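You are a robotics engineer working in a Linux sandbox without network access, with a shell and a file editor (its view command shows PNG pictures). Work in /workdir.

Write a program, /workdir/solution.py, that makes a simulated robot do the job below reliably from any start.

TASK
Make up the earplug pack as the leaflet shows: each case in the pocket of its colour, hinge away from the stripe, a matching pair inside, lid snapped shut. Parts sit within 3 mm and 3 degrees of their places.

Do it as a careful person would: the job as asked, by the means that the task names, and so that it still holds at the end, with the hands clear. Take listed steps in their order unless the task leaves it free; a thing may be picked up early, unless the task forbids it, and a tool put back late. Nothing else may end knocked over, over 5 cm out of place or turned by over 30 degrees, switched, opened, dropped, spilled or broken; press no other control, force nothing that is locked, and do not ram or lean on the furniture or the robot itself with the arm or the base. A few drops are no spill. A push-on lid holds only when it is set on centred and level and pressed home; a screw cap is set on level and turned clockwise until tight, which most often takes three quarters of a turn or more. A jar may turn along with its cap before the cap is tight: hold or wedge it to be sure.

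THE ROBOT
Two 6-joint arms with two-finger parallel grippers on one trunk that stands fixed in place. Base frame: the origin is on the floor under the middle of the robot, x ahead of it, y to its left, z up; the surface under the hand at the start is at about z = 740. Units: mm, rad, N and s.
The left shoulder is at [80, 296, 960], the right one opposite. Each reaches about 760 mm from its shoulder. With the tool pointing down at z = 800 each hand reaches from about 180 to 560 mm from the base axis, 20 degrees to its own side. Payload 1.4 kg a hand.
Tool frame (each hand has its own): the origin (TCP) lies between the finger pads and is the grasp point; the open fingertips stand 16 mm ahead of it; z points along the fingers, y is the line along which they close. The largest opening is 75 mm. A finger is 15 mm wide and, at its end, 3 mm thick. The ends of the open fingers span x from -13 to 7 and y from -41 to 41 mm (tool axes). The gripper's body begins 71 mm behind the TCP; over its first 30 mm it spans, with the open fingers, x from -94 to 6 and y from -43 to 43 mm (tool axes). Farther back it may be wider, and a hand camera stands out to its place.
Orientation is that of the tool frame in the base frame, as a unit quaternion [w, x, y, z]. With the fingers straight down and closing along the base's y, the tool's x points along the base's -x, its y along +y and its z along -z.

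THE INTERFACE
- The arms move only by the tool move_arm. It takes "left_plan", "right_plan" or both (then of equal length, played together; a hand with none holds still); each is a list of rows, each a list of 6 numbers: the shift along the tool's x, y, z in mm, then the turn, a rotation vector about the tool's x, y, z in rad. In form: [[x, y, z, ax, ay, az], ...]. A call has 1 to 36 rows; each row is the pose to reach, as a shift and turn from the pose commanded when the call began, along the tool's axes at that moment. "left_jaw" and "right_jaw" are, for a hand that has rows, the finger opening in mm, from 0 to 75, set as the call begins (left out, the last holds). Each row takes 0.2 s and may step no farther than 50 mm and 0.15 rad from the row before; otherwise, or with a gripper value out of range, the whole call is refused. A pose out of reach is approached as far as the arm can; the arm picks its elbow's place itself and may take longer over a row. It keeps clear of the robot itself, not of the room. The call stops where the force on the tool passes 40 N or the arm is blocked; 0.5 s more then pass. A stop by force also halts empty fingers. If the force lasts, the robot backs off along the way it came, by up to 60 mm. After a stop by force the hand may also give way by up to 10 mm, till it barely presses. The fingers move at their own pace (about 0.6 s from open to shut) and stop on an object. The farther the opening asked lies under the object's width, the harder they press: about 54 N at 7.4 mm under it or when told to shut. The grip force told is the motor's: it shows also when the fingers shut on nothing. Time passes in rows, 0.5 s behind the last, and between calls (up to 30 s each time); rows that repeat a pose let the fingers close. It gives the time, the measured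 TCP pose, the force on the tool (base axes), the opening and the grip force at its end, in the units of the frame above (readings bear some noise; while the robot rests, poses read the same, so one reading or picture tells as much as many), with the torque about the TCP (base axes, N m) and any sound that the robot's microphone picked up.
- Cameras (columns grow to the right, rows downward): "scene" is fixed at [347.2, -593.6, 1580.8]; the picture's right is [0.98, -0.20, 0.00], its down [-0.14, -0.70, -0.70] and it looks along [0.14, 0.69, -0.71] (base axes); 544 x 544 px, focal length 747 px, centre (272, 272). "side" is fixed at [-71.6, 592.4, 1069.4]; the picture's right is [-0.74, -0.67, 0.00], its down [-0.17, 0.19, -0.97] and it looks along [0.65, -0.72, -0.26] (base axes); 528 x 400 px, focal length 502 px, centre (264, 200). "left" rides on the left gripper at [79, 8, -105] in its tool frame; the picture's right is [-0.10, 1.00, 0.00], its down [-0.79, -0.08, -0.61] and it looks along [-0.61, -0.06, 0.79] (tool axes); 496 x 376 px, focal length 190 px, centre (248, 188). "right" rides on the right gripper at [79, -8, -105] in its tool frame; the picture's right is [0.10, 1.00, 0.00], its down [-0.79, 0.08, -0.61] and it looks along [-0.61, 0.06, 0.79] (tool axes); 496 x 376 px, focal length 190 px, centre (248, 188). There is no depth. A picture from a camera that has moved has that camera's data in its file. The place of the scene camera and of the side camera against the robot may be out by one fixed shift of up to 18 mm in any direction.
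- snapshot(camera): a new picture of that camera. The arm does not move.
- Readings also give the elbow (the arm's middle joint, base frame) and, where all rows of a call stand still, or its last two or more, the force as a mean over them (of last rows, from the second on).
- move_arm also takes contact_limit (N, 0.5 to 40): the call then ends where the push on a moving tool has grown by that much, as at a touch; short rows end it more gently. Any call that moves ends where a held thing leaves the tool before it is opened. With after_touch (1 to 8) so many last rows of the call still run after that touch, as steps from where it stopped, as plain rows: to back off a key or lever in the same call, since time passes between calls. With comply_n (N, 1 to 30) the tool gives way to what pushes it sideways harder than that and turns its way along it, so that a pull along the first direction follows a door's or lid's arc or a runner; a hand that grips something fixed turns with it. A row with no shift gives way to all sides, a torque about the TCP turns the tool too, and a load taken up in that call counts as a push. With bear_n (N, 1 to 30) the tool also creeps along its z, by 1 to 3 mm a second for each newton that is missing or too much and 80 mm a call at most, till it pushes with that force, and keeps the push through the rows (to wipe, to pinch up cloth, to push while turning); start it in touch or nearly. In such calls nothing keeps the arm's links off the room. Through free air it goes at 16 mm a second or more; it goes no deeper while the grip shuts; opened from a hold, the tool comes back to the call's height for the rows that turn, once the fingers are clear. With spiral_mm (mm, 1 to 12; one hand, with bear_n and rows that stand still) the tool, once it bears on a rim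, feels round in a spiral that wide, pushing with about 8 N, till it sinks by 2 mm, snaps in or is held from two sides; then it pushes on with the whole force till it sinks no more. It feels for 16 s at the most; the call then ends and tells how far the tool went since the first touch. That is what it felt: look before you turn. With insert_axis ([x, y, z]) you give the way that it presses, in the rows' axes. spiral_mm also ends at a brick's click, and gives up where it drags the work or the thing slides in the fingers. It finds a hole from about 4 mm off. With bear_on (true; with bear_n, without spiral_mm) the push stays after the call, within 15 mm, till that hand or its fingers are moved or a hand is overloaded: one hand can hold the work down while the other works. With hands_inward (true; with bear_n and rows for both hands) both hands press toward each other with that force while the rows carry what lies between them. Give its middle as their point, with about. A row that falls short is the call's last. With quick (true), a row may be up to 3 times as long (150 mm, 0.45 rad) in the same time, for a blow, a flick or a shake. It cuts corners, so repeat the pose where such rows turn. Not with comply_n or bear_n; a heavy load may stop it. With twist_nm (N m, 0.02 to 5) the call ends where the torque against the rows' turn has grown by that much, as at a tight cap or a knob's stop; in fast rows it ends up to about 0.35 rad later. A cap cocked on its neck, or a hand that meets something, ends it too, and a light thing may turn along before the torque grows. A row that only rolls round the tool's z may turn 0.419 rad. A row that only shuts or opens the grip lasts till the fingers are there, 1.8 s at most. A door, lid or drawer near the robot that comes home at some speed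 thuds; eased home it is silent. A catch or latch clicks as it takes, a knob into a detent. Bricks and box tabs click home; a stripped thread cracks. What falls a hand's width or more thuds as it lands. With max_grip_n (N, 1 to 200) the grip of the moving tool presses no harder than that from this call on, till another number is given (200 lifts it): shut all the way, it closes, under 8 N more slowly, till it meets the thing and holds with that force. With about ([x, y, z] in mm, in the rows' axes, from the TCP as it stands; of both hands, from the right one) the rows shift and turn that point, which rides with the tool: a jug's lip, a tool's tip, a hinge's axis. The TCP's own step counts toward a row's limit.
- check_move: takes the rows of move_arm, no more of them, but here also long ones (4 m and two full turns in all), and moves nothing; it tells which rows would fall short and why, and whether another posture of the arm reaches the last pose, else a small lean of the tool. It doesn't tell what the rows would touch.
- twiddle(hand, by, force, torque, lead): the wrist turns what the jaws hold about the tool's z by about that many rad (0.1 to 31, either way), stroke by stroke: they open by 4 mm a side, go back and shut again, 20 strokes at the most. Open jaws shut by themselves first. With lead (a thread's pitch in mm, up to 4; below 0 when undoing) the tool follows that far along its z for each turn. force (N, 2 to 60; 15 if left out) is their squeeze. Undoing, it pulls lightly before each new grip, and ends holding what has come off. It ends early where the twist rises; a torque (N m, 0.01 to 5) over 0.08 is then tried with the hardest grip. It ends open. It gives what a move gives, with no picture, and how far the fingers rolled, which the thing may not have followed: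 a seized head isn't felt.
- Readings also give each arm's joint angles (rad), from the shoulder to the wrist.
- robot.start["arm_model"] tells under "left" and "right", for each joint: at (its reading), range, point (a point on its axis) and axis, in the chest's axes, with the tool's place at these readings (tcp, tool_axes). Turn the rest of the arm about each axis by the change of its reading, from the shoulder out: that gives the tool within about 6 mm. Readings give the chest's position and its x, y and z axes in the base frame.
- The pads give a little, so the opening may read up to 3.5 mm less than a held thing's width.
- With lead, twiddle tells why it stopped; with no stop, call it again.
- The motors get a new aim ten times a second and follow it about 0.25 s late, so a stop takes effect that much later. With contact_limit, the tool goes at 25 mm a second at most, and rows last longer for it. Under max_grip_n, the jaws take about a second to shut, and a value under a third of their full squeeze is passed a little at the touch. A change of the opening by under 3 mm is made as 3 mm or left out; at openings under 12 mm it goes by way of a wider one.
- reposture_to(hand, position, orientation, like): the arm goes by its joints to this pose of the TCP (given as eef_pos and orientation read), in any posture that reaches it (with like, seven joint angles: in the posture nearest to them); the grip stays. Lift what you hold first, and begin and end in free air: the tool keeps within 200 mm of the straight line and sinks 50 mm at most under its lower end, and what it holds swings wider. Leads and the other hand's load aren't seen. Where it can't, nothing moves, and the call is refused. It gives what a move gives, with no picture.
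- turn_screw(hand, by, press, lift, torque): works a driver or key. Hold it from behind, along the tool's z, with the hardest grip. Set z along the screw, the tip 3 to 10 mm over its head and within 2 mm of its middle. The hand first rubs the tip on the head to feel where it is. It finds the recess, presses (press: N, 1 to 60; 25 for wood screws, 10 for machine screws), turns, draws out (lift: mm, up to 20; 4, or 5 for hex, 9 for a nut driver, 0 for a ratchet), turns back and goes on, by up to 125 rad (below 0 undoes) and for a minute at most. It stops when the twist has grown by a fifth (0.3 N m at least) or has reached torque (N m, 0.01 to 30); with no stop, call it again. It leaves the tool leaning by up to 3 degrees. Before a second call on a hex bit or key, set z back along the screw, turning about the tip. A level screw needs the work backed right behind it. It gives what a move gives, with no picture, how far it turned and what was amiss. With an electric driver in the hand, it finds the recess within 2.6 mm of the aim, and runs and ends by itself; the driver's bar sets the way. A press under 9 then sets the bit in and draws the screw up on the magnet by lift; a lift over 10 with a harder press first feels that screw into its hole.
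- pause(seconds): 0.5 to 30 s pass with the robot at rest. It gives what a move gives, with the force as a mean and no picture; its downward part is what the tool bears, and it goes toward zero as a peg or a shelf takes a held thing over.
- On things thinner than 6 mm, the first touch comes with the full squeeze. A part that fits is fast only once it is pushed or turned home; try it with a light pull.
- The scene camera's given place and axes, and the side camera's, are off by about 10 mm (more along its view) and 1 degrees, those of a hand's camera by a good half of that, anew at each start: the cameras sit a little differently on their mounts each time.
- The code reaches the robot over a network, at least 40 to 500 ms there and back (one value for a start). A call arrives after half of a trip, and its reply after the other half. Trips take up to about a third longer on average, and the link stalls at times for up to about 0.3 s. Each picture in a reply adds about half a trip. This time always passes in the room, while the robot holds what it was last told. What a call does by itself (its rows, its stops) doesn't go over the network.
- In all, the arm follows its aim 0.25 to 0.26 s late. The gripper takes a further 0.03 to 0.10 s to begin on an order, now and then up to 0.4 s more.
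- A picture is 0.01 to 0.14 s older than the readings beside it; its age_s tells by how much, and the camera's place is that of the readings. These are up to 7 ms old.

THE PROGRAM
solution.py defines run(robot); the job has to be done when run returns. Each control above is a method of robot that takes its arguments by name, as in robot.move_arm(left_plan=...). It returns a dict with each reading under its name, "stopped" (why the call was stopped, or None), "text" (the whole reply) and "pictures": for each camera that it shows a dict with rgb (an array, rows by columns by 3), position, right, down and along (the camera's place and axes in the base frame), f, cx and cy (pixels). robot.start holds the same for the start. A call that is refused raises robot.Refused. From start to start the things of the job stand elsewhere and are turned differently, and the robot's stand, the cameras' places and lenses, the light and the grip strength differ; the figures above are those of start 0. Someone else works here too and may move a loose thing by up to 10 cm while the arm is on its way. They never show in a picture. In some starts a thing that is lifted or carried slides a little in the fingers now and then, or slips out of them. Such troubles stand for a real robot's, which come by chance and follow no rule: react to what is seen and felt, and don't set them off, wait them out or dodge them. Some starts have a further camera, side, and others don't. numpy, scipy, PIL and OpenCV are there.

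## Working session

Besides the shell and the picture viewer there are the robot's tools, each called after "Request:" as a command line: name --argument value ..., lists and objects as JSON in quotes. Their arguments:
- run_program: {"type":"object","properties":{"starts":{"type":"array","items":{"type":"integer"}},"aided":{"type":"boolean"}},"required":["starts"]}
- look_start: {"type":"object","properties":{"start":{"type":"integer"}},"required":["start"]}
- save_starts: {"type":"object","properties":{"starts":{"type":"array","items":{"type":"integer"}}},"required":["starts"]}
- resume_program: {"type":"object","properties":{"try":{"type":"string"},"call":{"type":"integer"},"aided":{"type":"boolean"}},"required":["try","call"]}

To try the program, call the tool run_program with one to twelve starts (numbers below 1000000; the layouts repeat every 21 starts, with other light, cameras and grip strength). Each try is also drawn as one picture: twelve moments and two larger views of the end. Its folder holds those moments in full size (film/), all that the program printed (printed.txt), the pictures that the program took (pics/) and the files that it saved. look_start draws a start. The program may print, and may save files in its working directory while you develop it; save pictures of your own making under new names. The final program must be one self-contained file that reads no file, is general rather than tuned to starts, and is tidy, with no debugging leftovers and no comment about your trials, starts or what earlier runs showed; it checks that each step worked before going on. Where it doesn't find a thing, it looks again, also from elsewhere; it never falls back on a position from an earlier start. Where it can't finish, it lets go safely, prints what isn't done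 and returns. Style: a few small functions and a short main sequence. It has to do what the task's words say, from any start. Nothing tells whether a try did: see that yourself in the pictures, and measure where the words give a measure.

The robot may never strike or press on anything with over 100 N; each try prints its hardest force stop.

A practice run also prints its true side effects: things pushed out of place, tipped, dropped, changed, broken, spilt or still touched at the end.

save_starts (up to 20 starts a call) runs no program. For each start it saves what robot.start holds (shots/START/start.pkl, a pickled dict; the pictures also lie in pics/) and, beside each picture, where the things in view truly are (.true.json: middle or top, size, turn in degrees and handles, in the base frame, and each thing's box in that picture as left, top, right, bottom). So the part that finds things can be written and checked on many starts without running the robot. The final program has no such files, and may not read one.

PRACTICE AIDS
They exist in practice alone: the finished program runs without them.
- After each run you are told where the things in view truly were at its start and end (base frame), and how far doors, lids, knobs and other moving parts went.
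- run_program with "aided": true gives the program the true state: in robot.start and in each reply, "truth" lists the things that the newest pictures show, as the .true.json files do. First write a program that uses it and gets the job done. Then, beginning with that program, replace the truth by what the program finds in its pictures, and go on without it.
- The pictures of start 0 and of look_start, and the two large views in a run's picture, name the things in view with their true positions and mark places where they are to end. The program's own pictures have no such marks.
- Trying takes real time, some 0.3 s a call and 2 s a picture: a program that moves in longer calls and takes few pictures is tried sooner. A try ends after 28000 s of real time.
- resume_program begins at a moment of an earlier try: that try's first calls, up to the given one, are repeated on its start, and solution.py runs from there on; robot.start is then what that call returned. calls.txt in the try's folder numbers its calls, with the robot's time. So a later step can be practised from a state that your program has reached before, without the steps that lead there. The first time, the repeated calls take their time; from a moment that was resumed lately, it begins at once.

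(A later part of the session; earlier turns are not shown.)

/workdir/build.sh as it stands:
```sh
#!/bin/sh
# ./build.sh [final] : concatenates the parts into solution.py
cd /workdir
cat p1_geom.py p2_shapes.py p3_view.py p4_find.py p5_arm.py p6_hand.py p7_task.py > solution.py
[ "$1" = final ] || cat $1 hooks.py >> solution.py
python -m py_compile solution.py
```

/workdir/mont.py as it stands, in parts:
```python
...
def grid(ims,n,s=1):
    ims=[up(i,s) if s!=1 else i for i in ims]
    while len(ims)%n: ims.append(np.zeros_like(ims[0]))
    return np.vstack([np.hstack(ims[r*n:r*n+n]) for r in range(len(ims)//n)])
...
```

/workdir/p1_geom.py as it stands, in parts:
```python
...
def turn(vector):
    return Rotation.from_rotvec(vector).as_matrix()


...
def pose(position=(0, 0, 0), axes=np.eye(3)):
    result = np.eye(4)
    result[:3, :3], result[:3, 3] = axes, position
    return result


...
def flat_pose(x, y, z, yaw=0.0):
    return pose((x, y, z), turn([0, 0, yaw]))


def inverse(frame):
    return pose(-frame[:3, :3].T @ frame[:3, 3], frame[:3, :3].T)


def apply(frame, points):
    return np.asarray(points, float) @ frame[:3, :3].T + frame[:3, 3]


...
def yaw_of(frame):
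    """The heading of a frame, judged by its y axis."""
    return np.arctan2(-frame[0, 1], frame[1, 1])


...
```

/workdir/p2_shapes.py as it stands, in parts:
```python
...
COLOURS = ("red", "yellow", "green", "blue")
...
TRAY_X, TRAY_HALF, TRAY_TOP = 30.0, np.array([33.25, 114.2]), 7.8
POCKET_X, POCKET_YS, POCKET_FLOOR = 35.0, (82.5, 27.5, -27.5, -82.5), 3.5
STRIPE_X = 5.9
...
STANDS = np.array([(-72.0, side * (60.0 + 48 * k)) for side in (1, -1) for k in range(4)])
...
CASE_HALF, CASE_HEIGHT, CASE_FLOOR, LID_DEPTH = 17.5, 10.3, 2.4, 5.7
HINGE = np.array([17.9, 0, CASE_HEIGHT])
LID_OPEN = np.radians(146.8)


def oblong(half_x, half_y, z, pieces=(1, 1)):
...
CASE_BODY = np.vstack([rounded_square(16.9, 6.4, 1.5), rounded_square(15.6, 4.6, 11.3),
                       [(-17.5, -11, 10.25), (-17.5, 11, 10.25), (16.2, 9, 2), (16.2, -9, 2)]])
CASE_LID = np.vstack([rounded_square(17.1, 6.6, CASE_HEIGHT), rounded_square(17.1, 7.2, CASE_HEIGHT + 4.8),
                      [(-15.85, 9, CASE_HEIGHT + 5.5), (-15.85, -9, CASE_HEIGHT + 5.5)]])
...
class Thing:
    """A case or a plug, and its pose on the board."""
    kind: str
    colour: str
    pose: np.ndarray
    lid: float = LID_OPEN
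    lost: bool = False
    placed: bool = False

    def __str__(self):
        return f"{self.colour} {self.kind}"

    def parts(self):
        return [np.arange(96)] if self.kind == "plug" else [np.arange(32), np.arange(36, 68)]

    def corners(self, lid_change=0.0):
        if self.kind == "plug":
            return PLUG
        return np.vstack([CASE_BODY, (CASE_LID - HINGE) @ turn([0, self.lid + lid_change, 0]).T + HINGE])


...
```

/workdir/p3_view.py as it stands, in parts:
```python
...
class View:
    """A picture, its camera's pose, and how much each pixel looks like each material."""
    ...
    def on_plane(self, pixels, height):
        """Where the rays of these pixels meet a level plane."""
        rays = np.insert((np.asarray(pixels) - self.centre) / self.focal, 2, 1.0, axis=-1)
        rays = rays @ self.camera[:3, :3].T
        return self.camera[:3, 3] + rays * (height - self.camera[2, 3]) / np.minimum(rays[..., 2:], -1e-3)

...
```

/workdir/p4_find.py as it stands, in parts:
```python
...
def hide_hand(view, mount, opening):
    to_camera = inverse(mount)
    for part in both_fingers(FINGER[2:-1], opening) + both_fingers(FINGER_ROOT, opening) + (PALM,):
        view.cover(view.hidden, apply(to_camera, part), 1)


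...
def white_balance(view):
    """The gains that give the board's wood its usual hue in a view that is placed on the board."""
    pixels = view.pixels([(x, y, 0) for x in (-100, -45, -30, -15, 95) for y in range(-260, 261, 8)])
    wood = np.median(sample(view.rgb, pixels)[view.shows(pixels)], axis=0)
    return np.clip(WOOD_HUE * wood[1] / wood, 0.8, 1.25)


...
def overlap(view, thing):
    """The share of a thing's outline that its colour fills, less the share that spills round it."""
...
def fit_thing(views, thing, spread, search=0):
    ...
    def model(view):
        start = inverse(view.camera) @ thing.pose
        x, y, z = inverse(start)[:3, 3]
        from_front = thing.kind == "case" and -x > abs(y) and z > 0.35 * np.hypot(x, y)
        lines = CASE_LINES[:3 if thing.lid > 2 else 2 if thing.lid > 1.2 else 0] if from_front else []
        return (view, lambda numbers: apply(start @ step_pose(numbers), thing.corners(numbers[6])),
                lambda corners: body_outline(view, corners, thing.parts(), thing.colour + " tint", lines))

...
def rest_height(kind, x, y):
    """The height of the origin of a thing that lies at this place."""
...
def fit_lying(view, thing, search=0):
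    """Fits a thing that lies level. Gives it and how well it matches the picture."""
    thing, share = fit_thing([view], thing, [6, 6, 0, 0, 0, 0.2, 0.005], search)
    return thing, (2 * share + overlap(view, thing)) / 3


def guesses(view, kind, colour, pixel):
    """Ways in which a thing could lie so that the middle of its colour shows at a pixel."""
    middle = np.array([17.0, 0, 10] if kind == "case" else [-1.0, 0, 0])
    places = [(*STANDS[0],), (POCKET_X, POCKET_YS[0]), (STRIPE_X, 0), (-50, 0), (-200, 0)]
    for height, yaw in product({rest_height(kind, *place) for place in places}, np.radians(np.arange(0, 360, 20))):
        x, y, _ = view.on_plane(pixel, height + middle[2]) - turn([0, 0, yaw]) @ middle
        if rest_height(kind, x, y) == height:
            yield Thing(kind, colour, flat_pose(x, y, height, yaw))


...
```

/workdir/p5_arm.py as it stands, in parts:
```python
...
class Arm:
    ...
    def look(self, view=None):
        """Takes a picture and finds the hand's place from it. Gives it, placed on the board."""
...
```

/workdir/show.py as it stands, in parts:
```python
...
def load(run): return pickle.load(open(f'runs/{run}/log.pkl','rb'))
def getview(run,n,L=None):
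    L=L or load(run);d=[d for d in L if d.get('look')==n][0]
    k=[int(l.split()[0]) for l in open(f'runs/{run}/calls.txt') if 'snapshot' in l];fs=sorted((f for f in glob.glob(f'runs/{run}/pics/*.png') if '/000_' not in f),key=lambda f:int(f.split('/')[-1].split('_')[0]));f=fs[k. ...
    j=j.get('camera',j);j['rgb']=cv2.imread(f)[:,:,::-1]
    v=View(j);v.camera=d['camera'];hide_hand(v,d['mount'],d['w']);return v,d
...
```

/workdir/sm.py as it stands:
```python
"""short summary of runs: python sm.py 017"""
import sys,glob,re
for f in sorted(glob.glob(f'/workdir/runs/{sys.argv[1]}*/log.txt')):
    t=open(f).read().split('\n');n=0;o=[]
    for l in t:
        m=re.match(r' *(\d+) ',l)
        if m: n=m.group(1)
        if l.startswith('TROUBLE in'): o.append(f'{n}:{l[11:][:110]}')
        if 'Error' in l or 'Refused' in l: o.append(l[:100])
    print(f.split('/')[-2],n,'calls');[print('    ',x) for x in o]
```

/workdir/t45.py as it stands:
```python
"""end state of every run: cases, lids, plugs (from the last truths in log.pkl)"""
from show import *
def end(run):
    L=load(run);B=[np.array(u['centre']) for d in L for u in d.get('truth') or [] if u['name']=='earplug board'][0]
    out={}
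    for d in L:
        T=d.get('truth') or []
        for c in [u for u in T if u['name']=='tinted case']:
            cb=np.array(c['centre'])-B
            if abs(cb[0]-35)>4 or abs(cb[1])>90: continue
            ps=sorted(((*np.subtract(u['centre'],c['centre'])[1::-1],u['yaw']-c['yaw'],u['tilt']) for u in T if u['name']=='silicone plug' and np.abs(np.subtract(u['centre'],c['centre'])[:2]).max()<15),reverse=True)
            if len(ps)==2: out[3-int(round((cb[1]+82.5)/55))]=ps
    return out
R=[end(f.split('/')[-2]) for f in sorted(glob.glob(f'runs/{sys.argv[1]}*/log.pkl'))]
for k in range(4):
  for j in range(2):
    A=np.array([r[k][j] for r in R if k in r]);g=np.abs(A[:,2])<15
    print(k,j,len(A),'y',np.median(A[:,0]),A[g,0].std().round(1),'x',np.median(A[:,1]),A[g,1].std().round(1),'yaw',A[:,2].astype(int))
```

```bash
cd /workdir && python sm.py 038 2>&1 | tail -40; head -90 runs/038_start1040/log.txt | cut -c1-190
```

```text
038_start1028 527 calls
038_start1029 509 calls
038_start1030 581 calls
038_start1031 572 calls
038_start1032 463 calls
038_start1033 536 calls
     316:put the green plug doesn't go down into its place
038_start1034 509 calls
     101:pick the blue case has moved
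038_start1035 583 calls
038_start1038 612 calls
038_start1039 580 calls
038_start1040 432 calls
     19:pick the red case has moved
     19:seat_case no arm reaches the red case
     19:seat_case no arm reaches the red case
     19:seat_case no arm reaches the red case
     19:seat_case no arm reaches the red case
     19:seat_case no arm reaches the red case
     97:seat_case no arm reaches the red case
     97:seat_case no arm reaches the red case
     352:seat_case no arm reaches the red case
     352:seat_case no arm reaches the red case
     412:seat_case no arm reaches the red case
     418:seat_case no arm reaches the red case
038_start1044 456 calls
SURVEY left
   1 r 10r (342.7,-330.1,929.6|r-0.1 p10.2 y0.1) dq[ 435  -46   93 -222  -21  425] miss[-2 -6  5  5 -2  0] w75.0 F[0 0 0] 
   2 l 25r (468.7,130.8,889.5|r0.2 p11.7 y0.2) dq[1012  600 -637 -164   75  996] miss[ 0  0 -2 -4 -2 -3] w45.0 F[ 3 -2  1] 
   4 l 3r (468.3,131.3,889.5|r0.4 p11.7 y0.2) dq[0 0 0 0 0 0] miss[ 0  0  0 -2 -2  0] w75.0 F[-2  2 -1] 
  mount share 0.99 [-0.7  1.1 -3.7][ 0.6 -0.  -0.1]
   6 look (-41.0,100.9,138.2|r2.0 p12.9 y-0.6) jump[ 0.1 -7.7 -0.3] sh 0.91 chi 0.9 tray[0. 0.] c0.1
   7 l 7r (-35.1,138.9,109.8|r0.1 p16.2 y0.1) dq[ -93  -92  268 -247  -32  -78] miss[-4  2 -4  5 -4 -4] w75.0 F[-1  1  0] 
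   8 look (-36.4,138.3,109.9|r0.1 p16.2 y0.0) jump[-1.3 -0.6  0.1] sh 0.89 chi 1.2 tray[0. 0.] c0.3
       spot red case (24.9,165.2,-0.0|r-0.0 p0.0 y-0.4) 0.94
       spot green case (24.9,235.2,-0.0|r-0.0 p0.0 y-0.1) 0.92
       spot red plug (-72.2,156.1,14.5|r-0.0 p-0.0 y-0.1) 0.92
       spot yellow plug (-72.1,59.9,14.5|r0.0 p-0.0 y6.9) 0.85
       spot green plug (-72.1,108.1,14.5|r-0.0 p-0.0 y2.1) 0.91
       spot blue plug (-71.9,204.2,14.5|r0.0 p0.0 y-2.5) 0.84
SURVEY right
   9 l 13r (-159.5,314.0,180.0|r-0.0 p10.0 y-3.2) dq[-449 -475  369  204 -120 -487] miss[ 1  3  1 -4  2  5] w75.0 F[ 2 -1  1] 
  10 r 17r (467.7,-130.3,888.7|r-0.4 p11.5 y0.2) dq[ 482  621 -701   63   94  475] miss[-3 -2 -1 -7 -2  2] w45.0 F[-2  0 -1] 
  12 r 3r (467.7,-130.3,888.7|r-0.4 p11.5 y0.2) dq[0 0 0 0 0 0] miss[0 0 0 0 0 0] w75.0 F[ 0 -1  0] 
  mount share 0.98 [-4.7  2.1 -4. ][ 0.  -0.  -0.3]
  14 look (-42.4,-158.2,139.5|r1.1 p13.7 y-0.9) jump[-10.   -2.9   1.8] sh 0.93 chi 1.0 tray[0.1 0. ] c0.5
  15 r 6r (-34.3,-140.0,107.5|r-0.1 p15.7 y0.1) dq[  44   41   50 -119   38   19] miss[  1 -10   7  -2   1   2] w75.0 F[-2 -1 -2] 
  16 look (-35.8,-138.9,106.9|r-0.0 p15.6 y0.2) jump[-1.5  1.1 -0.6] sh 0.92 chi 1.4 tray[-0. -0.] c0.4
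       spot yellow case (24.8,-235.5,-0.0|r0.0 p-0.0 y0.8) 0.92
       spot blue case (24.9,-165.7,-0.0|r0.0 p-0.0 y1.0) 0.93
       spot red plug (-72.4,-108.0,14.5|r-0.0 p0.0 y-0.3) 0.87
       spot yellow plug (-72.6,-203.8,14.5|r0.0 p-0.0 y4.0) 0.77
       spot green plug (-72.0,-59.7,14.5|r0.0 p0.0 y-3.9) 0.91
       spot blue plug (-72.3,-156.1,14.5|r-0.0 p0.0 y3.8) 0.85
SEAT_CASE red
  17 r 15r (-162.5,-354.7,179.7|r-0.0 p10.0 y0.0) dq[-498 -609  584   97 -124 -478] miss[-1  9 -8 -2  0  0] w75.0 F[-1  1 -1] 
PICK left red case
  18 l 18r (22.7,167.7,47.1|r0.1 p28.1 y-0.1) dq[ 377  573 -208 -672  141  398] miss[ 4  4  1 -3 -2  0] w47.1 F[ 3 -1  1] 
  19 look (22.9,168.2,47.2|r0.0 p28.1 y-0.1) jump[0.3 0.5 0.1] sh 0.97 chi 0.7 tray[-0.1 -0.1] c0.7
       red case (24.3,163.0,0.0|r-0.0 p0.0 y-4.1) d[-0.6 -2.2  0. ] lid 147 sh 0.09 ov 0.07 TRUE [ 87.  162.    8.8] t36 y16
       spot red case (137.2,170.3,-11.0|r0.0 p-0.0 y-160.1) 0.69
TROUBLE in pick the red case has moved
SEAT_CASE red
TROUBLE in seat_case no arm reaches the red case
SEAT_CASE red
TROUBLE in seat_case no arm reaches the red case
SEAT_CASE red
TROUBLE in seat_case no arm reaches the red case
SEAT_CASE red
TROUBLE in seat_case no arm reaches the red case
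SEAT_CASE red
TROUBLE in seat_case no arm reaches the red case
  TR seat_case red f [108.1 -37.   58.2] lid 146.6 case [ 87. 162.  14.] 16.0 36 tray [30.  0.] 0.0
CHECKPOINT 19
SEAT_CASE yellow
  20 l 15r (-160.0,313.0,178.0|r-0.1 p10.0 y-3.1) dq[-369 -572  218  662 -141 -391] miss[-1  4 -9  4  2  0] w47.1 F[-1 -1  0] 
PICK right yellow case
  21 r 17r (21.2,-236.9,46.2|r0.0 p42.9 y0.6) dq[  307   452   134 -1149   166   231] miss[ 3  5 -2 -4  0 -1] w47.1 F[0 0 0] 
  22 look (20.8,-236.9,46.9|r-0.1 p43.1 y0.7) jump[-0.4 -0.   0.7] sh 0.95 chi 1.0 tray[-0.1 -0.1] c0.7
       yellow case (24.9,-234.7,0.0|r-0.0 p-0.0 y-0.2) d[0.1 0.8 0. ] lid 147 sh 0.84 ov 0.68 TRUE [  25.  -235.    -0.2] t0 y0
  23 r 9r (21.3,-234.5,9.9|r0.2 p43.2 y-0.4) dq[   8  110   12 -117   15   19] miss[ 0  9 -6  1  0 -4] w47.1 F[0 0 0] 
  24 look (21.3,-235.1,10.0|r0.1 p43.1 y-0.3) jump[ 0.  -0.6  0.1] sh 0.82 chi 1.2 tray[ 0.1 -0.1] c0.5
       yellow case (25.1,-235.1,0.0|r0.0 p-0.0 y0.2) d[ 0.2 -0.4  0. ] lid 147 sh 0.88 ov 0.85 TRUE [  25.  -235.    -0.2] t0 y0
  25 r 6r (22.7,-235.5,8.3|r-0.0 p43.4 y-0.1) dq[  0  11   0 -12   0  -5] miss[ 1  4 -1  2  0  1] w47.1 F[1 1 0] 
  26 look (22.6,-235.1,7.9|r-0.0 p43.4 y-0.1) jump[-0.1  0.4 -0.3] sh 0.67 chi 0.9 tray[ 0.1 -0.1] c0.8
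       yellow case (25.0,-235.1,-0.0|r-0.0 p-0.0 y0.3) d[-0.1  0.1 -0. ] lid 147 sh 0.92 ov 0.86 TRUE [  25.  -235.    -0.2] t0 y0
  27 r 6r (22.3,-234.8,7.2|r-0.2 p43.3 y0.3) dq[ 0  0  0  8 -4 -3] miss[-1 -2  1  7 -3  2] w47.1 F[-2  0  0] 
  28 look (22.4,-235.1,7.8|r-0.2 p43.3 y0.2) jump[ 0.1 -0.4  0.6] sh 0.65 chi 0.6 tray[ 0.1 -0.2] c0.7
       yellow case (25.1,-235.2,0.0|r-0.0 p-0.0 y0.5) d[ 0.1 -0.2  0. ] lid 147 sh 0.88 ov 0.86 TRUE [  25.  -235.    -0.2] t0 y0
  29 r 6r (21.3,-234.2,7.2|r-0.3 p43.1 y0.5) dq[ 0  0  0  7 -2 -3] miss[-2  0 -1  5  0  0] w47.1 F[-1  0  1] 
  30 look (22.1,-235.1,7.6|r-0.3 p43.2 y0.4) jump[ 0.8 -0.9  0.4] sh 0.69 chi 1.5 tray[ 0.1 -0.2] c0.6
       yellow case (25.0,-234.9,-0.0|r-0.0 p-0.0 y-0.1) d[-0.1  0.3 -0. ] lid 147 sh 0.91 ov 0.85 TRUE [  25.  -235.    -0.2] t0 y0
  31 r 6r (22.7,-235.9,7.9|r-0.3 p43.4 y0.3) dq[0 0 0 0 0 0] miss[2 0 0 2 0 0] w34.1 F[1 0 0] 
PUT right yellow case
  32 r 8r (22.3,-236.4,44.8|r-0.3 p43.4 y0.3) dq[  0 -99 -22 121   0   0] miss[ 1  1 -3  2  0  0] w34.1 F[0 0 0] 
  33 r 18r (32.5,27.7,43.8|r0.2 p43.5 y0.1) dq[ 488  505 -971  581  308  409] miss[ 0  2 -6 -4  1  3] w34.1 F[3 3 1] 
  34 look (32.4,27.8,42.1|r-0.0 p43.4 y0.2) jump[-0.1  0.2 -1.7] sh 0.95 chi 1.1 tray[ 0.1 -0.2] c0.5
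       yellow case (35.4,27.9,34.7|r-0.0 p3.5 y0.2) d[0.  0.  0.1] lid 147 sh 0.82 ov 0.76 TRUE [35.  28.  34.8] t4 y0
  35 r 7r (32.5,27.0,18.6|r0.3 p47.1 y0.1) dq[  13   -4  138 -197   44  -10] miss[  2   3 -10   2   6   4] w34.1 F[ 2  2 -1] 
  36 look (32.1,26.0,17.7|r0.1 p46.9 y0.1) jump[-0.4 -1.  -0.9] sh 0.86 chi 1.6 tray[ 0.2 -0.2] c0.6
       yellow case (35.6,26.1,10.5|r0.1 p-0.2 y0.2) d[0.  0.  0.2] lid 147 sh 0.89 ov 0.61 TRUE [35.  26.  10.8] t1 y0
  37 r 6r (32.3,29.5,19.6|r1.1 p47.3 y0.0) dq[  0  -3   0 -10  -6   7] miss[-2  2 -7  4 -1 -2] w34.1 F[-4 -4 -1] 
  38 look (33.2,28.8,20.5|r1.2 p47.4 y-0.1) jump[ 0.9 -0.7  0.9] sh 0.92 chi 1.4 tray[0.1 0. ] c0.9
       yellow case (36.7,28.9,13.3|r1.2 p-0.7 y0.1) d[0.  0.  0.2] lid 147 sh 0.93 ov 0.62 TRUE [36.  29.  13.8] t1 y0
  39 r 8r (31.3,26.4,11.8|r0.6 p46.8 y-0.2) dq[ 0 20  0  0  0  0] miss[ 0  5  0  0 -2  0] w34.1 F[-1 -1  1] 
  40 look (31.1,26.8,10.9|r0.6 p46.7 y-0.1) jump[-0.3  0.4 -0.9] sh 0.69 chi 1.1 tray[0.1 0.2] c0.7
       yellow case (34.5,26.9,3.7|r0.6 p-0.3 y-0.1) d[0.  0.  0.2] lid 147 sh 0.61 ov 0.42 TRUE [34.  27.   3.8] t0 y0
  41 r 3r (31.1,26.8,10.9|r0.6 p46.7 y-0.1) dq[0 0 0 0 0 0] miss[0 0 0 0 0 0] w44.3 F[-1 -3  0] 
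  42 r 7r (32.3,28.6,16.7|r1.2 p47.0 y-0.1) dq[  0 -14   0   0   0   0] miss[ 0 -4  0  0  2 -2] w44.3 F[-1 -2  1] 
  43 r 7r (34.6,29.4,48.1|r1.3 p47.3 y-0.1) dq[ -1 -50 -23  72   0  -1] miss[ 1 -1 10 -3  0  1] w44.3 F[3 2 0] 
INSPECT yellow case
  44 r 23r (-159.7,-355.6,180.0|r0.1 p10.1 y0.0) dq[-812 -890  692  711 -513 -646] miss[ 3  0  4 -3  2  3] w44.3 F[1 0 0] 
  45 l 20r (10.2,73.5,56.5|r-0.0 p11.8 y0.0) dq[ 533  926 -949    0  115  575] miss[  3  -2  11 -11   2   2] w13.9 F[ 6 -2  1] 
  46 look (10.6,74.3,56.3|r0.2 p11.9 y-0.0) jump[ 0.4  0.8 -0.3] sh 0.94 chi 1.4 tray[-0.2  0.2] c0.2
  47 l 9r (5.1,-17.3,51.1|r0.3 p19.4 y-0.1) dq[ 180   74 -130  -51  105  161] miss[ -4   7 -27   8   0  -3] w13.9 F[ 6 -5  0] 
  48 look (4.6,-18.9,51.5|r0.3 p19.5 y-0.2) jump[-0.4 -1.6  0.4] sh 0.94 chi 1.6 tray[-0.3 -0.1] c0.1
```

View /workdir/runs/038_start1040/film.png

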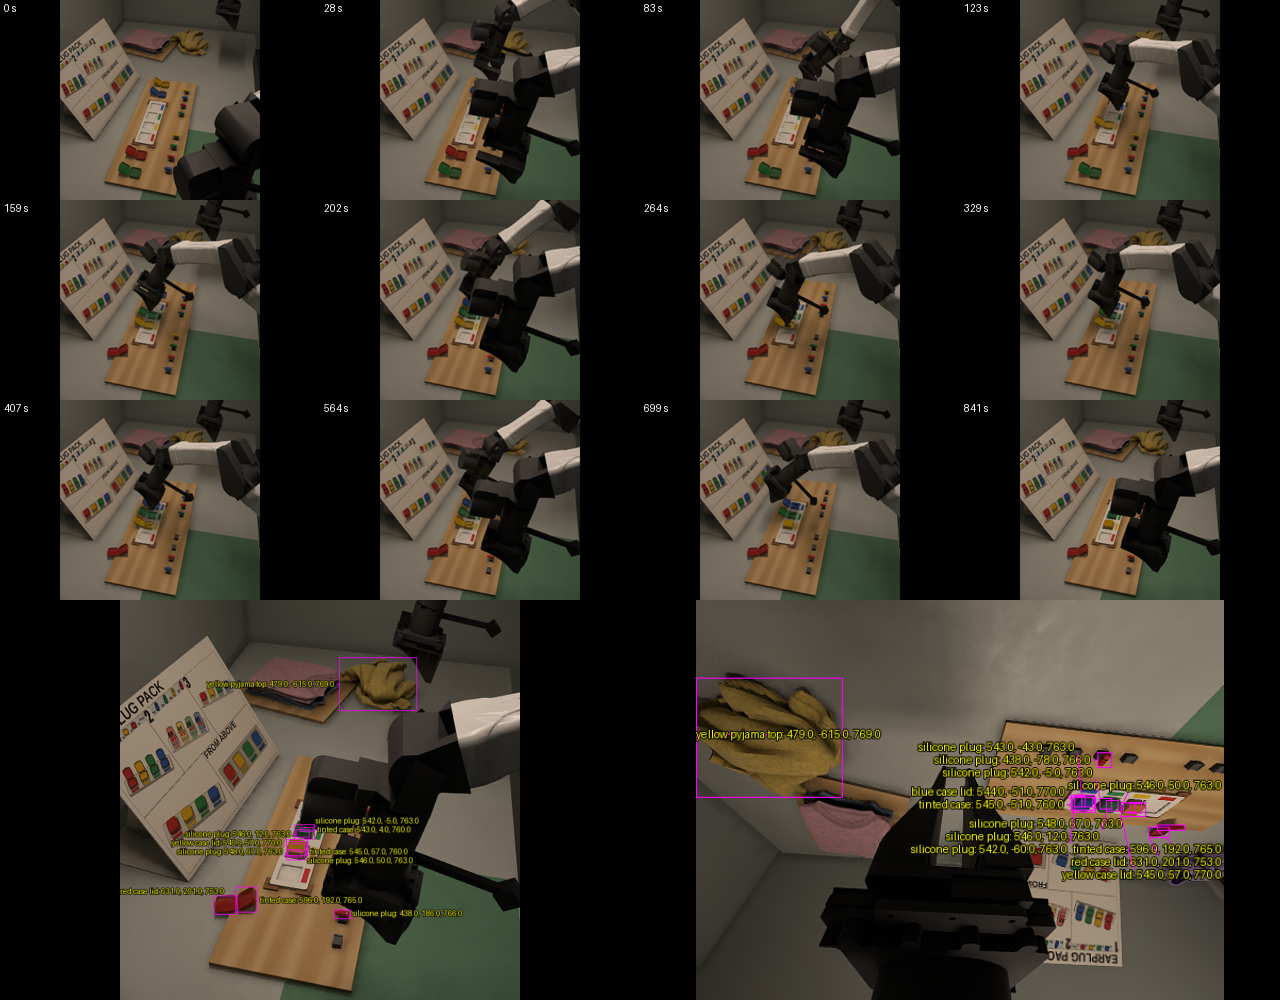

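```bash
cd /workdir
python t45.py 038; cat pic.py show.py; ls runs/038_start1040/pics | head -12; grep -A8 "blue case has moved" runs/038_start1034/log.txt | cut -c1-150; grep -B3 "has moved" runs/03[58]*/log.txt | grep -E "TRUE|spot" | cut -c1-200
```

```text
0 0 11 y 6.0 2.1 x 0.0 1.9 yaw [ 3  1  0  0  0  1  2 -2  2 -1  0]
0 1 11 y -8.0 0.7 x 1.0 0.7 yaw [-3  1  0  1  0  1  2 -2  3  7  0]
1 0 12 y 8.0 1.6 x -1.0 1.6 yaw [ 0 -1 -5  0  7  4 -1  3  3  4  0  0]
1 1 12 y -7.0 1.0 x 0.0 1.2 yaw [ 4  2 -4 -5  3 -1 -2  4  2  0  1  1]
2 0 12 y 7.5 2.1 x 0.0 1.7 yaw [ 8  2  1  2 -9  0  1  0  0 -1 -1  3]
2 1 12 y -9.0 0.6 x 0.0 1.5 yaw [-2  2 -2  0 -1 -3  1  2 -2 -3  2  1]
3 0 12 y 7.0 1.7 x -1.5 1.2 yaw [2 0 1 1 3 2 5 8 0 0 2 1]
3 1 12 y -8.0 1.2 x 1.0 1.3 yaw [-2  5 -3  1  7  3 -1 -2  1  0 -1  1]
from dev import *
def rawpic(run,n):
    k=[int(l.split()[0]) for l in open(f'runs/{run}/calls.txt') if 'snapshot' in l];fs=sorted((f for f in glob.glob(f'runs/{run}/pics/*.png') if '/000_' not in f),key=lambda f:int(f.split('/')[-1].split('_')[0]));return fs[k.index(n)]
if __name__=='__main__':
    ims=[gam(cv2.imread(rawpic(a.split(':')[0],int(a.split(':')[1]))),.7) for a in sys.argv[1:]]
    cv2.imwrite('v/a.png',grid(ims,2))
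from dev import *
def load(run): return pickle.load(open(f'runs/{run}/log.pkl','rb'))
def getview(run,n,L=None):
    L=L or load(run);d=[d for d in L if d.get('look')==n][0]
    k=[int(l.split()[0]) for l in open(f'runs/{run}/calls.txt') if 'snapshot' in l];fs=sorted((f for f in glob.glob(f'runs/{run}/pics/*.png') if '/000_' not in f),key=lambda f:int(f.split('/')[-1].split('_')[0]));f=fs[k.index(n)];j=json.load(open(f[:-4]+'.json'))
    j=j.get('camera',j);j['rgb']=cv2.imread(f)[:,:,::-1]
    v=View(j);v.camera=d['camera'];hide_hand(v,d['mount'],d['w']);return v,d
def crop(run,n,half=(62,50),s=4,things=None,over=True,g=.7):
    L=load(run);v,d=getview(run,n,L)
    T=things or [Thing(*e['thing']) for e in L if e.get('fit')==n][-1:]
    O=[body_outline(v,apply(inverse(v.camera)@t.pose,t.corners()),t.parts(),t.colour+' tint',CASE_LINES if t.kind=='case' else []) for t in T]
    c=v.pixels(T[0].pose[:3,3]+[10*(T[0].kind=='case'),0,10*(T[0].kind=='case')] if T else d['tips'][:3,3])
    c=np.clip(c,half,np.array([496,376])-half).astype(int)
    im=draw(v,O if over else [],s=s,g=g)[s*(c[1]-half[1]):s*(c[1]+half[1]),s*(c[0]-half[0]):s*(c[0]+half[0])].copy()
    cv2.putText(im,str(n),(3,14),0,.5,(255,255,255));return im
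if __name__=='__main__':
    a=sys.argv;o={k:eval(v) for k,v in (x.split('=') for x in a[3:])};n=o.pop('n',3)
    cv2.imwrite('v/a.png',grid([crop(a[1],int(k),**o) for k in a[2].split(',')],n))
000_left.json
000_left.png
000_right.json
000_right.png
000_scene.json
000_scene.png
000_side.json
000_side.png
004_left.json
004_left.png
006_left.json
006_left.png
TROUBLE in pick the blue case has moved
SEAT_CASE blue
PICK right blue case
 102 r 36r (18.3,-242.1,43.8|r0.1 p28.0 y104.1) dq[ -267   252  -493   786  -642 -2054] miss[ -3   2 -10   6   0   0] w47.2 F[0 0 0] 
 103 look (20.0,-241.5,44.1|r-0.2 p27.8 y104.1) jump[1.7 0.5 0.3] sh 0.89 chi 2.5 tray[-0.3 -0.1] c1.5
       blue case (19.2,-239.2,-0.0|r-0.0 p0.0 y103.8) d[ 0.2  1.4 -0. ] lid 147 sh 0.95 ov 0.76 TRUE [  19.  -241.    -0.2] t0 y103
 104 r 9r (20.4,-241.8,6.5|r-0.1 p27.8 y103.9) dq[  -2   51   53 -102   -3    4] miss[-2 -1 -1  5 -3  0] w47.2 F[0 0 0] 
 105 look (20.2,-241.6,6.2|r-0.1 p27.9 y103.9) jump[-0.1  0.2 -0.3] sh 0.77 chi 1.9 tray[-0.4 -0.1] c1.7
       blue case (18.7,-239.1,-0.0|r-0.0 p0.0 y103.1) d[-0.5  0.1 -0. ] lid 147 sh 0.79 ov 0.73 TRUE [  19.  -241.    -0.2] t0 y103
runs/035_start1015/log.txt-       red case (31.6,165.8,0.0|r-0.0 p-0.0 y-2.1) d[6.6 0.6 0. ] lid 147 sh 0.12 ov 0.25 TRUE [ 60.  196.   -0.2] t0 y-57
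runs/035_start1015/log.txt-       spot red case (60.3,195.2,0.0|r0.0 p0.0 y-57.6) 0.83
runs/038_start1034/log.txt-       blue case (24.7,-165.5,-0.0|r0.0 p-0.0 y1.1) d[-0.2  0.  -0. ] lid 147 sh 0.00 ov 0.00 TRUE [  19.  -241.    -0.2] t0 y103
runs/038_start1034/log.txt-       spot blue case (19.0,-240.6,0.0|r-0.0 p0.0 y103.9) 0.82
runs/038_start1040/log.txt-       red case (24.3,163.0,0.0|r-0.0 p0.0 y-4.1) d[-0.6 -2.2  0. ] lid 147 sh 0.09 ov 0.07 TRUE [ 87.  162.    8.8] t36 y16
runs/038_start1040/log.txt-       spot red case (137.2,170.3,-11.0|r0.0 p-0.0 y-160.1) 0.69
```

View /workdir/start0/pics/000_scene.png

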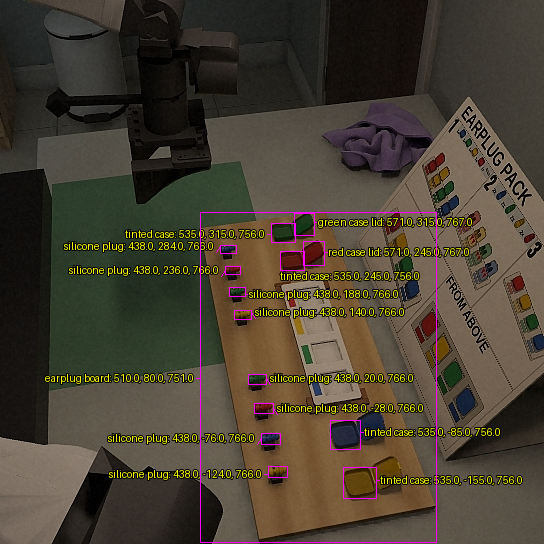

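```bash
cd /workdir && python t45.py 035; cat t37.py; python t37.py 038 | tail -100 | cut -c1-170 | head -50; rm -f v/a.png; python pic.py 038_start1040:19
```

```text
0 0 12 y 8.0 1.3 x -1.0 1.4 yaw [ 0  1 -1  0  3  1  1  2  1  0  1 -1]
0 1 12 y -8.0 0.7 x 0.0 1.3 yaw [ -1  -1  -2   0   0  -1   1  -1   1   1 180  -1]
1 0 12 y 7.5 2.3 x -0.5 1.6 yaw [2 0 0 5 1 1 2 0 1 0 0 0]
1 1 12 y -8.0 1.0 x -0.5 1.2 yaw [ 2 -1 -2  2  3  0  1 -4  3  1 -2  1]
2 0 12 y 7.5 2.0 x -1.0 1.4 yaw [-1  9 -3  1  1  0  0  1  0  4  1  4]
2 1 12 y -7.5 0.9 x 0.0 1.1 yaw [ 1  2 -2 -1  4  0 -6  0  1  4 -1  2]
3 0 12 y 7.5 1.7 x -2.0 1.2 yaw [ 3  4  0  0  0  3  0 -1  0  0  1 -4]
3 1 12 y -7.5 0.8 x 0.0 1.2 yaw [ 1  0 -2  1  1 -4  1  1  1 -4 -2 -2]
"""per plug: release state, first state after, end state"""
from show import *
def rel(T,B,y):
    cs=[u for u in T if u['name']=='tinted case' and abs(u['centre'][1]-B[1]-y)<5 and abs(u['centre'][0]-B[0]-35)<5]
    if not cs: return None
    c=cs[0];return [(*np.subtract(u['centre'],c['centre']),u['yaw']+90,u['tilt']) for u in T if u['name']=='silicone plug' and np.abs(np.subtract(u['centre'],c['centre'])[:2]).max()<15 and u['centre'][2]-c['centre'][2]<18]
def table(runs):
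  out=[]
  for f in sorted(sum((glob.glob(f'runs/{r}*/log.pkl') for r in runs),[])):
    L=pickle.load(open(f,'rb'));B=[np.array(u['centre']) for d in L for u in d.get('truth') or [] if u['name']=='earplug board'][0]
    looks=[d for d in L if 'look' in d]
    for i,d in enumerate(L):
        if 'cmd' in d and len(d['cmd'])==3 and 12<d['w']<16 and 15<d['tips'][0,3]<40 and d['tips'][2,3]<24:
            y=min(POCKET_YS,key=lambda y:abs(y-d['tips'][1,3]));s=np.sign(d['tips'][1,3]-y)
            b=rel([l for l in looks if l['look']<d['n']][-1]['truth'],B,y)
            S=[r for r in (rel(l['truth'],B,y) for l in looks if l['look']>d['n']) if r and b and len(r)>=len(b) and max(p[2] for p in r)<5]
            if not S: continue
            pick=lambda r:max(r,key=lambda p:s*p[1])
            out.append(dict(f=f[5:16],n=d['n'],k=len(b),z=d['tips'][2,3],hy=np.degrees(yaw_of(d['tips'])),hr=np.degrees(d['tips'][2,1]),b=pick(b),a=pick(S[0]),e=pick(S[-1]),s=s,y=y))
  return out
if __name__=='__main__':
  T=table(sys.argv[1:])
  for k in(1,2):
    print('plug',k)
    for t in sorted((t for t in T if t['k']==k),key=lambda t:t['z']):
        f=lambda p:'%d,%d,%d°%s'%(p[0],p[1],p[3],' r%d'%p[4] if p[4] else '')
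        print(f"z{t['z']:.1f} b{t['b'][0]:.0f},{t['b'][1]:.0f},{t['b'][3]:.0f} >{f(t['a'])} >{f(t['e'])}",end=' | ')
    print()
plug 1
z14.1 b1,8,-2 >-1,8,-3° >-1,4,-2° r45 | z14.2 b0,8,-2 >-1,8,-1° >-1,8,3° | z15.1 b2,8,-1 >1,8,0° >1,6,2° | z15.1 b2,8,-1 >2,8,-12° >0,4,-9° r45 | z15.3 b2,8,-1 >0,9,0° >-
plug 2
z14.7 b4,-9,-2 >3,-8,7° >2,-8,7° | z15.0 b1,-8,-1 >0,-7,1° >0,-6,5° | z15.2 b1,-5,0 >-1,-5,0° >-1,-6,2° | z15.3 b1,-10,-2 >-1,-9,4° >-1,-9,2° | z15.4 b1,-8,-1 >0,-8,-4° >
```

View /workdir/v/a.png

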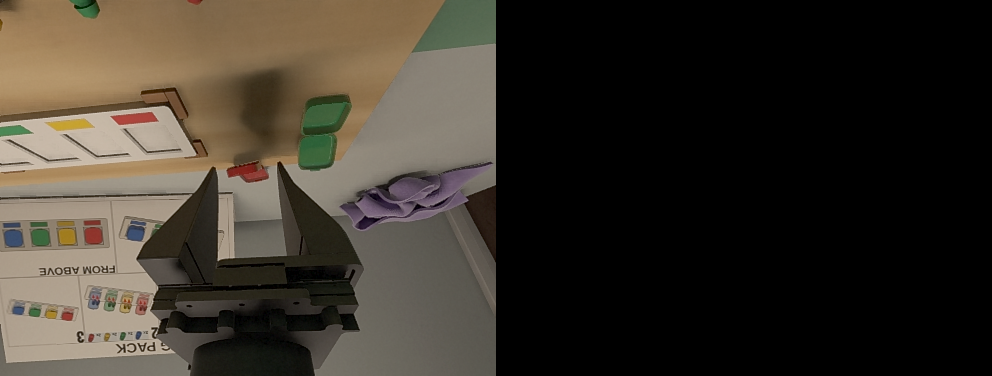

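```bash
cd /workdir && python - <<'E'
def sub(f,a,b):
    s=open(f).read(); assert s.count(a)==1,(f,a,s.count(a)); open(f,'w').write(s.replace(a,b))
sub('p2_shapes.py','''LID_OPEN = np.radians(146.8)
''','''LID_OPEN = np.radians(146.8)
ON_LID = pose((CASE_HALF, 0, 0), turn([0, np.radians(36), 0])) @ pose((-CASE_HALF, 0, 0))  # an open case can rock over
''')
sub('p2_shapes.py','''    lid: float = LID_OPEN
''','''    lid: float = LID_OPEN
    on_lid: bool = False
''')
sub('p2_shapes.py','''        return np.vstack([CASE_BODY, (CASE_LID - HINGE) @ turn([0, self.lid + lid_change, 0]).T + HINGE])
''','''        corners = np.vstack([CASE_BODY, (CASE_LID - HINGE) @ turn([0, self.lid + lid_change, 0]).T + HINGE])
        return apply(ON_LID, corners) if self.on_lid else corners
''')
sub('p4_find.py','''from_front = thing.kind == "case" and -x > abs(y)''','''from_front = thing.kind == "case" and not thing.on_lid and -x > abs(y)''')
sub('p4_find.py','''def guesses(view, kind, colour, pixel):
    """Ways in which a thing could lie so that the middle of its colour shows at a pixel."""
    middle = np.array([17.0, 0, 10] if kind == "case" else [-1.0, 0, 0])
    places = [(*STANDS[0],), (POCKET_X, POCKET_YS[0]), (STRIPE_X, 0), (-50, 0), (-200, 0)]
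    for height, yaw in product({rest_height(kind, *place) for place in places}, np.radians(np.arange(0, 360, 20))):
        x, y, _ = view.on_plane(pixel, height + middle[2]) - turn([0, 0, yaw]) @ middle
        if rest_height(kind, x, y) == height:
            yield Thing(kind, colour, flat_pose(x, y, height, yaw))
''','''def guesses(view, thing, pixel):
    """Ways in which a thing could lie so that the middle of its colour shows at a pixel."""
    middle = thing.corners().mean(axis=0)
    places = [(*STANDS[0],), (POCKET_X, POCKET_YS[0]), (STRIPE_X, 0), (-50, 0), (-200, 0)]
    for height, yaw in product({rest_height(thing.kind, *place) for place in places}, np.radians(np.arange(0, 360, 20))):
        x, y, _ = view.on_plane(pixel, height + middle[2]) - turn([0, 0, yaw]) @ middle
        if rest_height(thing.kind, x, y) == height:
            yield replace(thing, pose=flat_pose(x, y, height, yaw))
''')
E
cat > t55.py <<'E'
"""level vs on-lid hypothesis margins. usage: t55.py RUN colour  |  t55.py RUNPREFIX"""
from show import *
from multiprocessing import Pool
def both(v,colour):
    mask=(v.looks[colour]>0.4)&(v.hidden==0)
    mask=cv2.morphologyEx(mask.astype(np.uint8),cv2.MORPH_CLOSE,np.ones((3,3)))
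    _,_,sizes,mid=cv2.connectedComponentsWithStats(mask);out=[]
    for size,px in zip(sizes[1:,4],mid[1:]):
        p=v.on_plane(px,TRAY_TOP);area=size*(apply(inverse(v.camera),p)[2]/v.focal)**2
        if 700<area<4000 and -220<p[0]<135 and abs(p[1]-v.camera[1,3])<170:
            r=[]
            for k in (False,True):
                G=sorted(guesses(v,Thing('case',colour,pose(),on_lid=k),px),key=lambda g:-overlap(v,g))
                r.append(max((fit_lying(v,g) for g in G[:4]),key=lambda f:f[1]))
            out.append(r)
    return out
def f(t,m): return f"({t.pose[0,3]:.0f},{t.pose[1,3]:.0f},{t.pose[2,3]:.0f}|{np.degrees(yaw_of(t.pose)):.0f}) {m:.2f}"
def job(a):
    run,n,cols=a;v,d=getview(run,n)
    return [(run,n,c,d['tips'][:3,3],r) for c in cols for r in both(v,c)]
if __name__=='__main__':
  if len(sys.argv)>2:
    run=sys.argv[1];N=[d['look'] for d in load(run) if 'look' in d and d['side']=='left' and d['tips'][2,3]>35]
    for R in Pool(4).map(job,[(run,n,[sys.argv[2]]) for n in N]):
        for _,n,c,t,r in R: print(n,t.round(),f(*r[0]),f(*r[1]))
  else:
    J=[]
    for run in sorted(glob.glob(f'runs/{sys.argv[1]}*')):
        run=run[5:];T=open(f'runs/{run}/log.txt').read()
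        import re
        for m in re.finditer(r'PICK \w+ (\w+) case\n(?:(?!.* look ).*\n)* *(\d+) look',T): J.append((run,int(m.group(2)),[m.group(1)]))
        for m in re.finditer(r'SURVEY.*\n(?:(?!.* look ).*\n)* *\d+ look.*\n.*\n *(\d+) look',T): J.append((run,int(m.group(1)),COLOURS))
    A=[x for R in Pool(4).map(job,J) for x in R];D=np.array([(x[4][0][1],x[4][0][1]-x[4][1][1]) for x in A]);print(len(D),np.percentile(D,[0,2,10,50],axis=0).T.round(2))
    for x in sorted(A,key=lambda x:x[4][0][1]-x[4][1][1])[:8]: print(*x[:3],x[3].round(),f(*x[4][0]),f(*x[4][1]))
E
head -12 dev.py; nproc; ./build.sh; python t55.py 038_start1040 red
```

```text
import pickle,json,glob,time,os,sys
for _f in ('p1_geom','p2_shapes','p3_view','p4_find'): exec(compile(open(f'/workdir/{_f}.py').read(),_f+'.py','exec'))
from mont import up,gam,grid,scatter
np.set_printoptions(precision=2,suppress=True,linewidth=200)
def qm(q): return Rotation.from_quat([q[1],q[2],q[3],q[0]]).as_matrix()
def handpics(run):
    L=pickle.load(open(f'runs/{run}/log.pkl','rb'))
    return [dict(tag=d['tag'],side=c,pic=p,read=pose(*d['read']),jaw=d['jaw'],q=d['q'],run=run) for d in L[1:] for c,p in d.get('pictures',{}).items() if c in('left','right') and 'read' in d]
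def startpics(i):
    s=pickle.load(open(f'shots/{i}/start.pkl','rb'))
    return [dict(tag='s',side=c,pic=s['pictures'][c],read=pose(s[c+'_eef_pos'],qm(s[c+'_orientation'])),jaw=s[c+'_gripper_width'],run=i) for c in('left','right')]
def boardy(i):
2
6 [-41. 101. 138.] (25,166,0|-1) 0.93 (67,166,0|-180) 0.88
8 [-36. 138. 110.] (25,165,-0|-0) 0.94 (67,166,0|-179) 0.80
19 [ 23. 168.  47.] (137,170,-11|-160) 0.71 (81,159,0|17) 0.79
46 [11. 74. 56.] (131,176,-11|-166) 0.74 (79,160,0|15) 0.95
69 [10. 22. 56.] (132,180,-11|-166) 0.68 (80,160,0|15) 0.81
110 [31. 36. 45.] (132,180,-11|-165) 0.65 (80,160,0|15) 0.85
127 [49. 27. 54.] (132,181,-11|-165) 0.60 (80,160,0|15) 0.79
154 [30. 20. 45.] (132,181,-11|-165) 0.62 (80,160,0|15) 0.81
198 [48. 29. 53.] (132,181,-11|-165) 0.59 (80,160,0|16) 0.80
355 [107.  28.  64.] (125,180,-11|177) 0.54 (78,158,-0|17) 0.75
367 [10. 73. 56.] (130,177,-11|-164) 0.71 (79,160,0|15) 0.95
388 [ 8. 16. 54.] (132,180,-11|-165) 0.63 (80,160,0|15) 0.83
408 [ 10. 130.  57.] (126,173,-11|-160) 0.76 (80,159,0|16) 0.93
410 [12. 35. 59.] (130,179,-11|-165) 0.75 (78,159,0|16) 0.87
412 [-36.  69.  99.] (130,175,-11|-165) 0.78 (79,159,0|16) 0.95
416 [ 7. 37. 53.] (131,178,-11|-166) 0.74 (78,159,0|16) 0.89
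418 [-35.  68.  99.] (130,173,-11|-167) 0.77 (79,159,0|16) 0.92
420 [10. 74. 54.] (131,177,-11|-165) 0.72 (79,160,0|15) 0.93
424 [ 9. 22. 53.] (132,180,-11|-166) 0.66 (80,160,0|15) 0.83
```

```bash
cd /workdir && time python t55.py 03[58]
```

```text
202 [[ 0.37  0.46  0.71  0.9 ]
 [-0.26 -0.13  0.02  0.12]]
035_start1023 57 yellow [-55.   1.  45.] (-63,-1,-0|-1) 0.52 (-14,-3,0|177) 0.78
038_start1044 65 yellow [-56.   2.  45.] (-62,-1,-0|-4) 0.54 (-13,-3,0|179) 0.71
038_start1038 39 yellow [  21. -236.   46.] (39,-235,0|178) 0.43 (-8,-234,-0|-1) 0.59
038_start1040 22 yellow [  21. -237.   47.] (33,-235,-0|179) 0.49 (-9,-234,-0|-1) 0.62
035_start1022 50 yellow [  25. -233.   46.] (57,-233,0|180) 0.58 (66,-233,-0|-177) 0.71
038_start1031 53 yellow [-54.   1.  44.] (-63,1,-0|-3) 0.56 (-14,-1,-0|179) 0.69
035_start1026 59 yellow [-57.   2.  45.] (-64,-1,0|-0) 0.56 (-15,-1,0|180) 0.68
035_start1025 41 yellow [  19. -238.   47.] (37,-234,0|179) 0.51 (-9,-233,-0|-1) 0.61
real	0m15.025s
user	0m27.570s
sys	0m1.556s
```

```bash
cd /workdir && python - <<'E'
s=open('show.py').read()
s=s.replace("v=View(j);v.camera=d['camera'];hide_hand(v,d['mount'],d['w']);return v,d","""v=View(j,gains(run,d['side'],L) if wb else 1.0);v.camera=d['camera'];hide_hand(v,d['mount'],d['w']);return v,d
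_G={}
def gains(run,side,L):
    if (run,side) not in _G: _G[run,side]=white_balance(getview(run,[d['look'] for d in L if 'look' in d and d['side']==side][0],L,False)[0])
    return _G[run,side]""").replace("def getview(run,n,L=None):","def getview(run,n,L=None,wb=True):")
open('show.py','w').write(s)
E
python t55.py 03[58]; cat > t56.py <<'E'
from show import *
ims=[]
for a in sys.argv[1:]:
    run,n,c=a.split(':');v,d=getview(run,int(n));m=v.looks[c]*(v.hidden==0)
    ys,xs=np.nonzero(cv2.erode((m>.4).astype(np.uint8),np.ones((3,3))));k=(abs(xs-248)<70);cx,cy=248,int(np.median(ys[k]))
    sl=np.s_[max(cy-60,0):max(cy-60,0)+120,cx-60:cx+60]
    ims+=[cv2.resize(x,None,fx=2.5,fy=2.5,interpolation=0) for x in (gam(v.rgb.clip(0,255).astype(np.uint8)[:,:,::-1],.7)[sl],np.dstack([m*255]*3).astype(np.uint8)[sl])]
cv2.imwrite('v/a.png',grid(ims,4))
E
rm -f v/a.png; python t56.py 035_start1023:57:yellow 038_start1038:39:yellow 038_start1040:22:yellow 038_start1044:65:yellow
```

```text
202 [[ 0.42  0.45  0.71  0.9 ]
 [-0.24 -0.14  0.03  0.11]]
035_start1023 57 yellow [-55.   1.  45.] (-63,-1,-0|-1) 0.53 (-14,-3,0|177) 0.77
038_start1044 65 yellow [-56.   2.  45.] (-62,-1,-0|-4) 0.54 (-13,-3,0|179) 0.71
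038_start1038 39 yellow [  21. -236.   46.] (39,-235,0|178) 0.43 (-7,-234,-0|-1) 0.59
035_start1025 41 yellow [  19. -238.   47.] (37,-234,0|180) 0.47 (-9,-233,-0|-1) 0.62
038_start1031 53 yellow [-54.   1.  44.] (-63,1,-0|-3) 0.57 (-14,-1,0|179) 0.70
035_start1022 50 yellow [  25. -233.   46.] (57,-233,0|180) 0.58 (66,-233,-0|-177) 0.71
038_start1040 22 yellow [  21. -237.   47.] (36,-235,0|179) 0.50 (-9,-234,-0|-1) 0.62
035_start1026 59 yellow [-57.   2.  45.] (-64,-1,0|-0) 0.55 (-15,-3,0|177) 0.65
```

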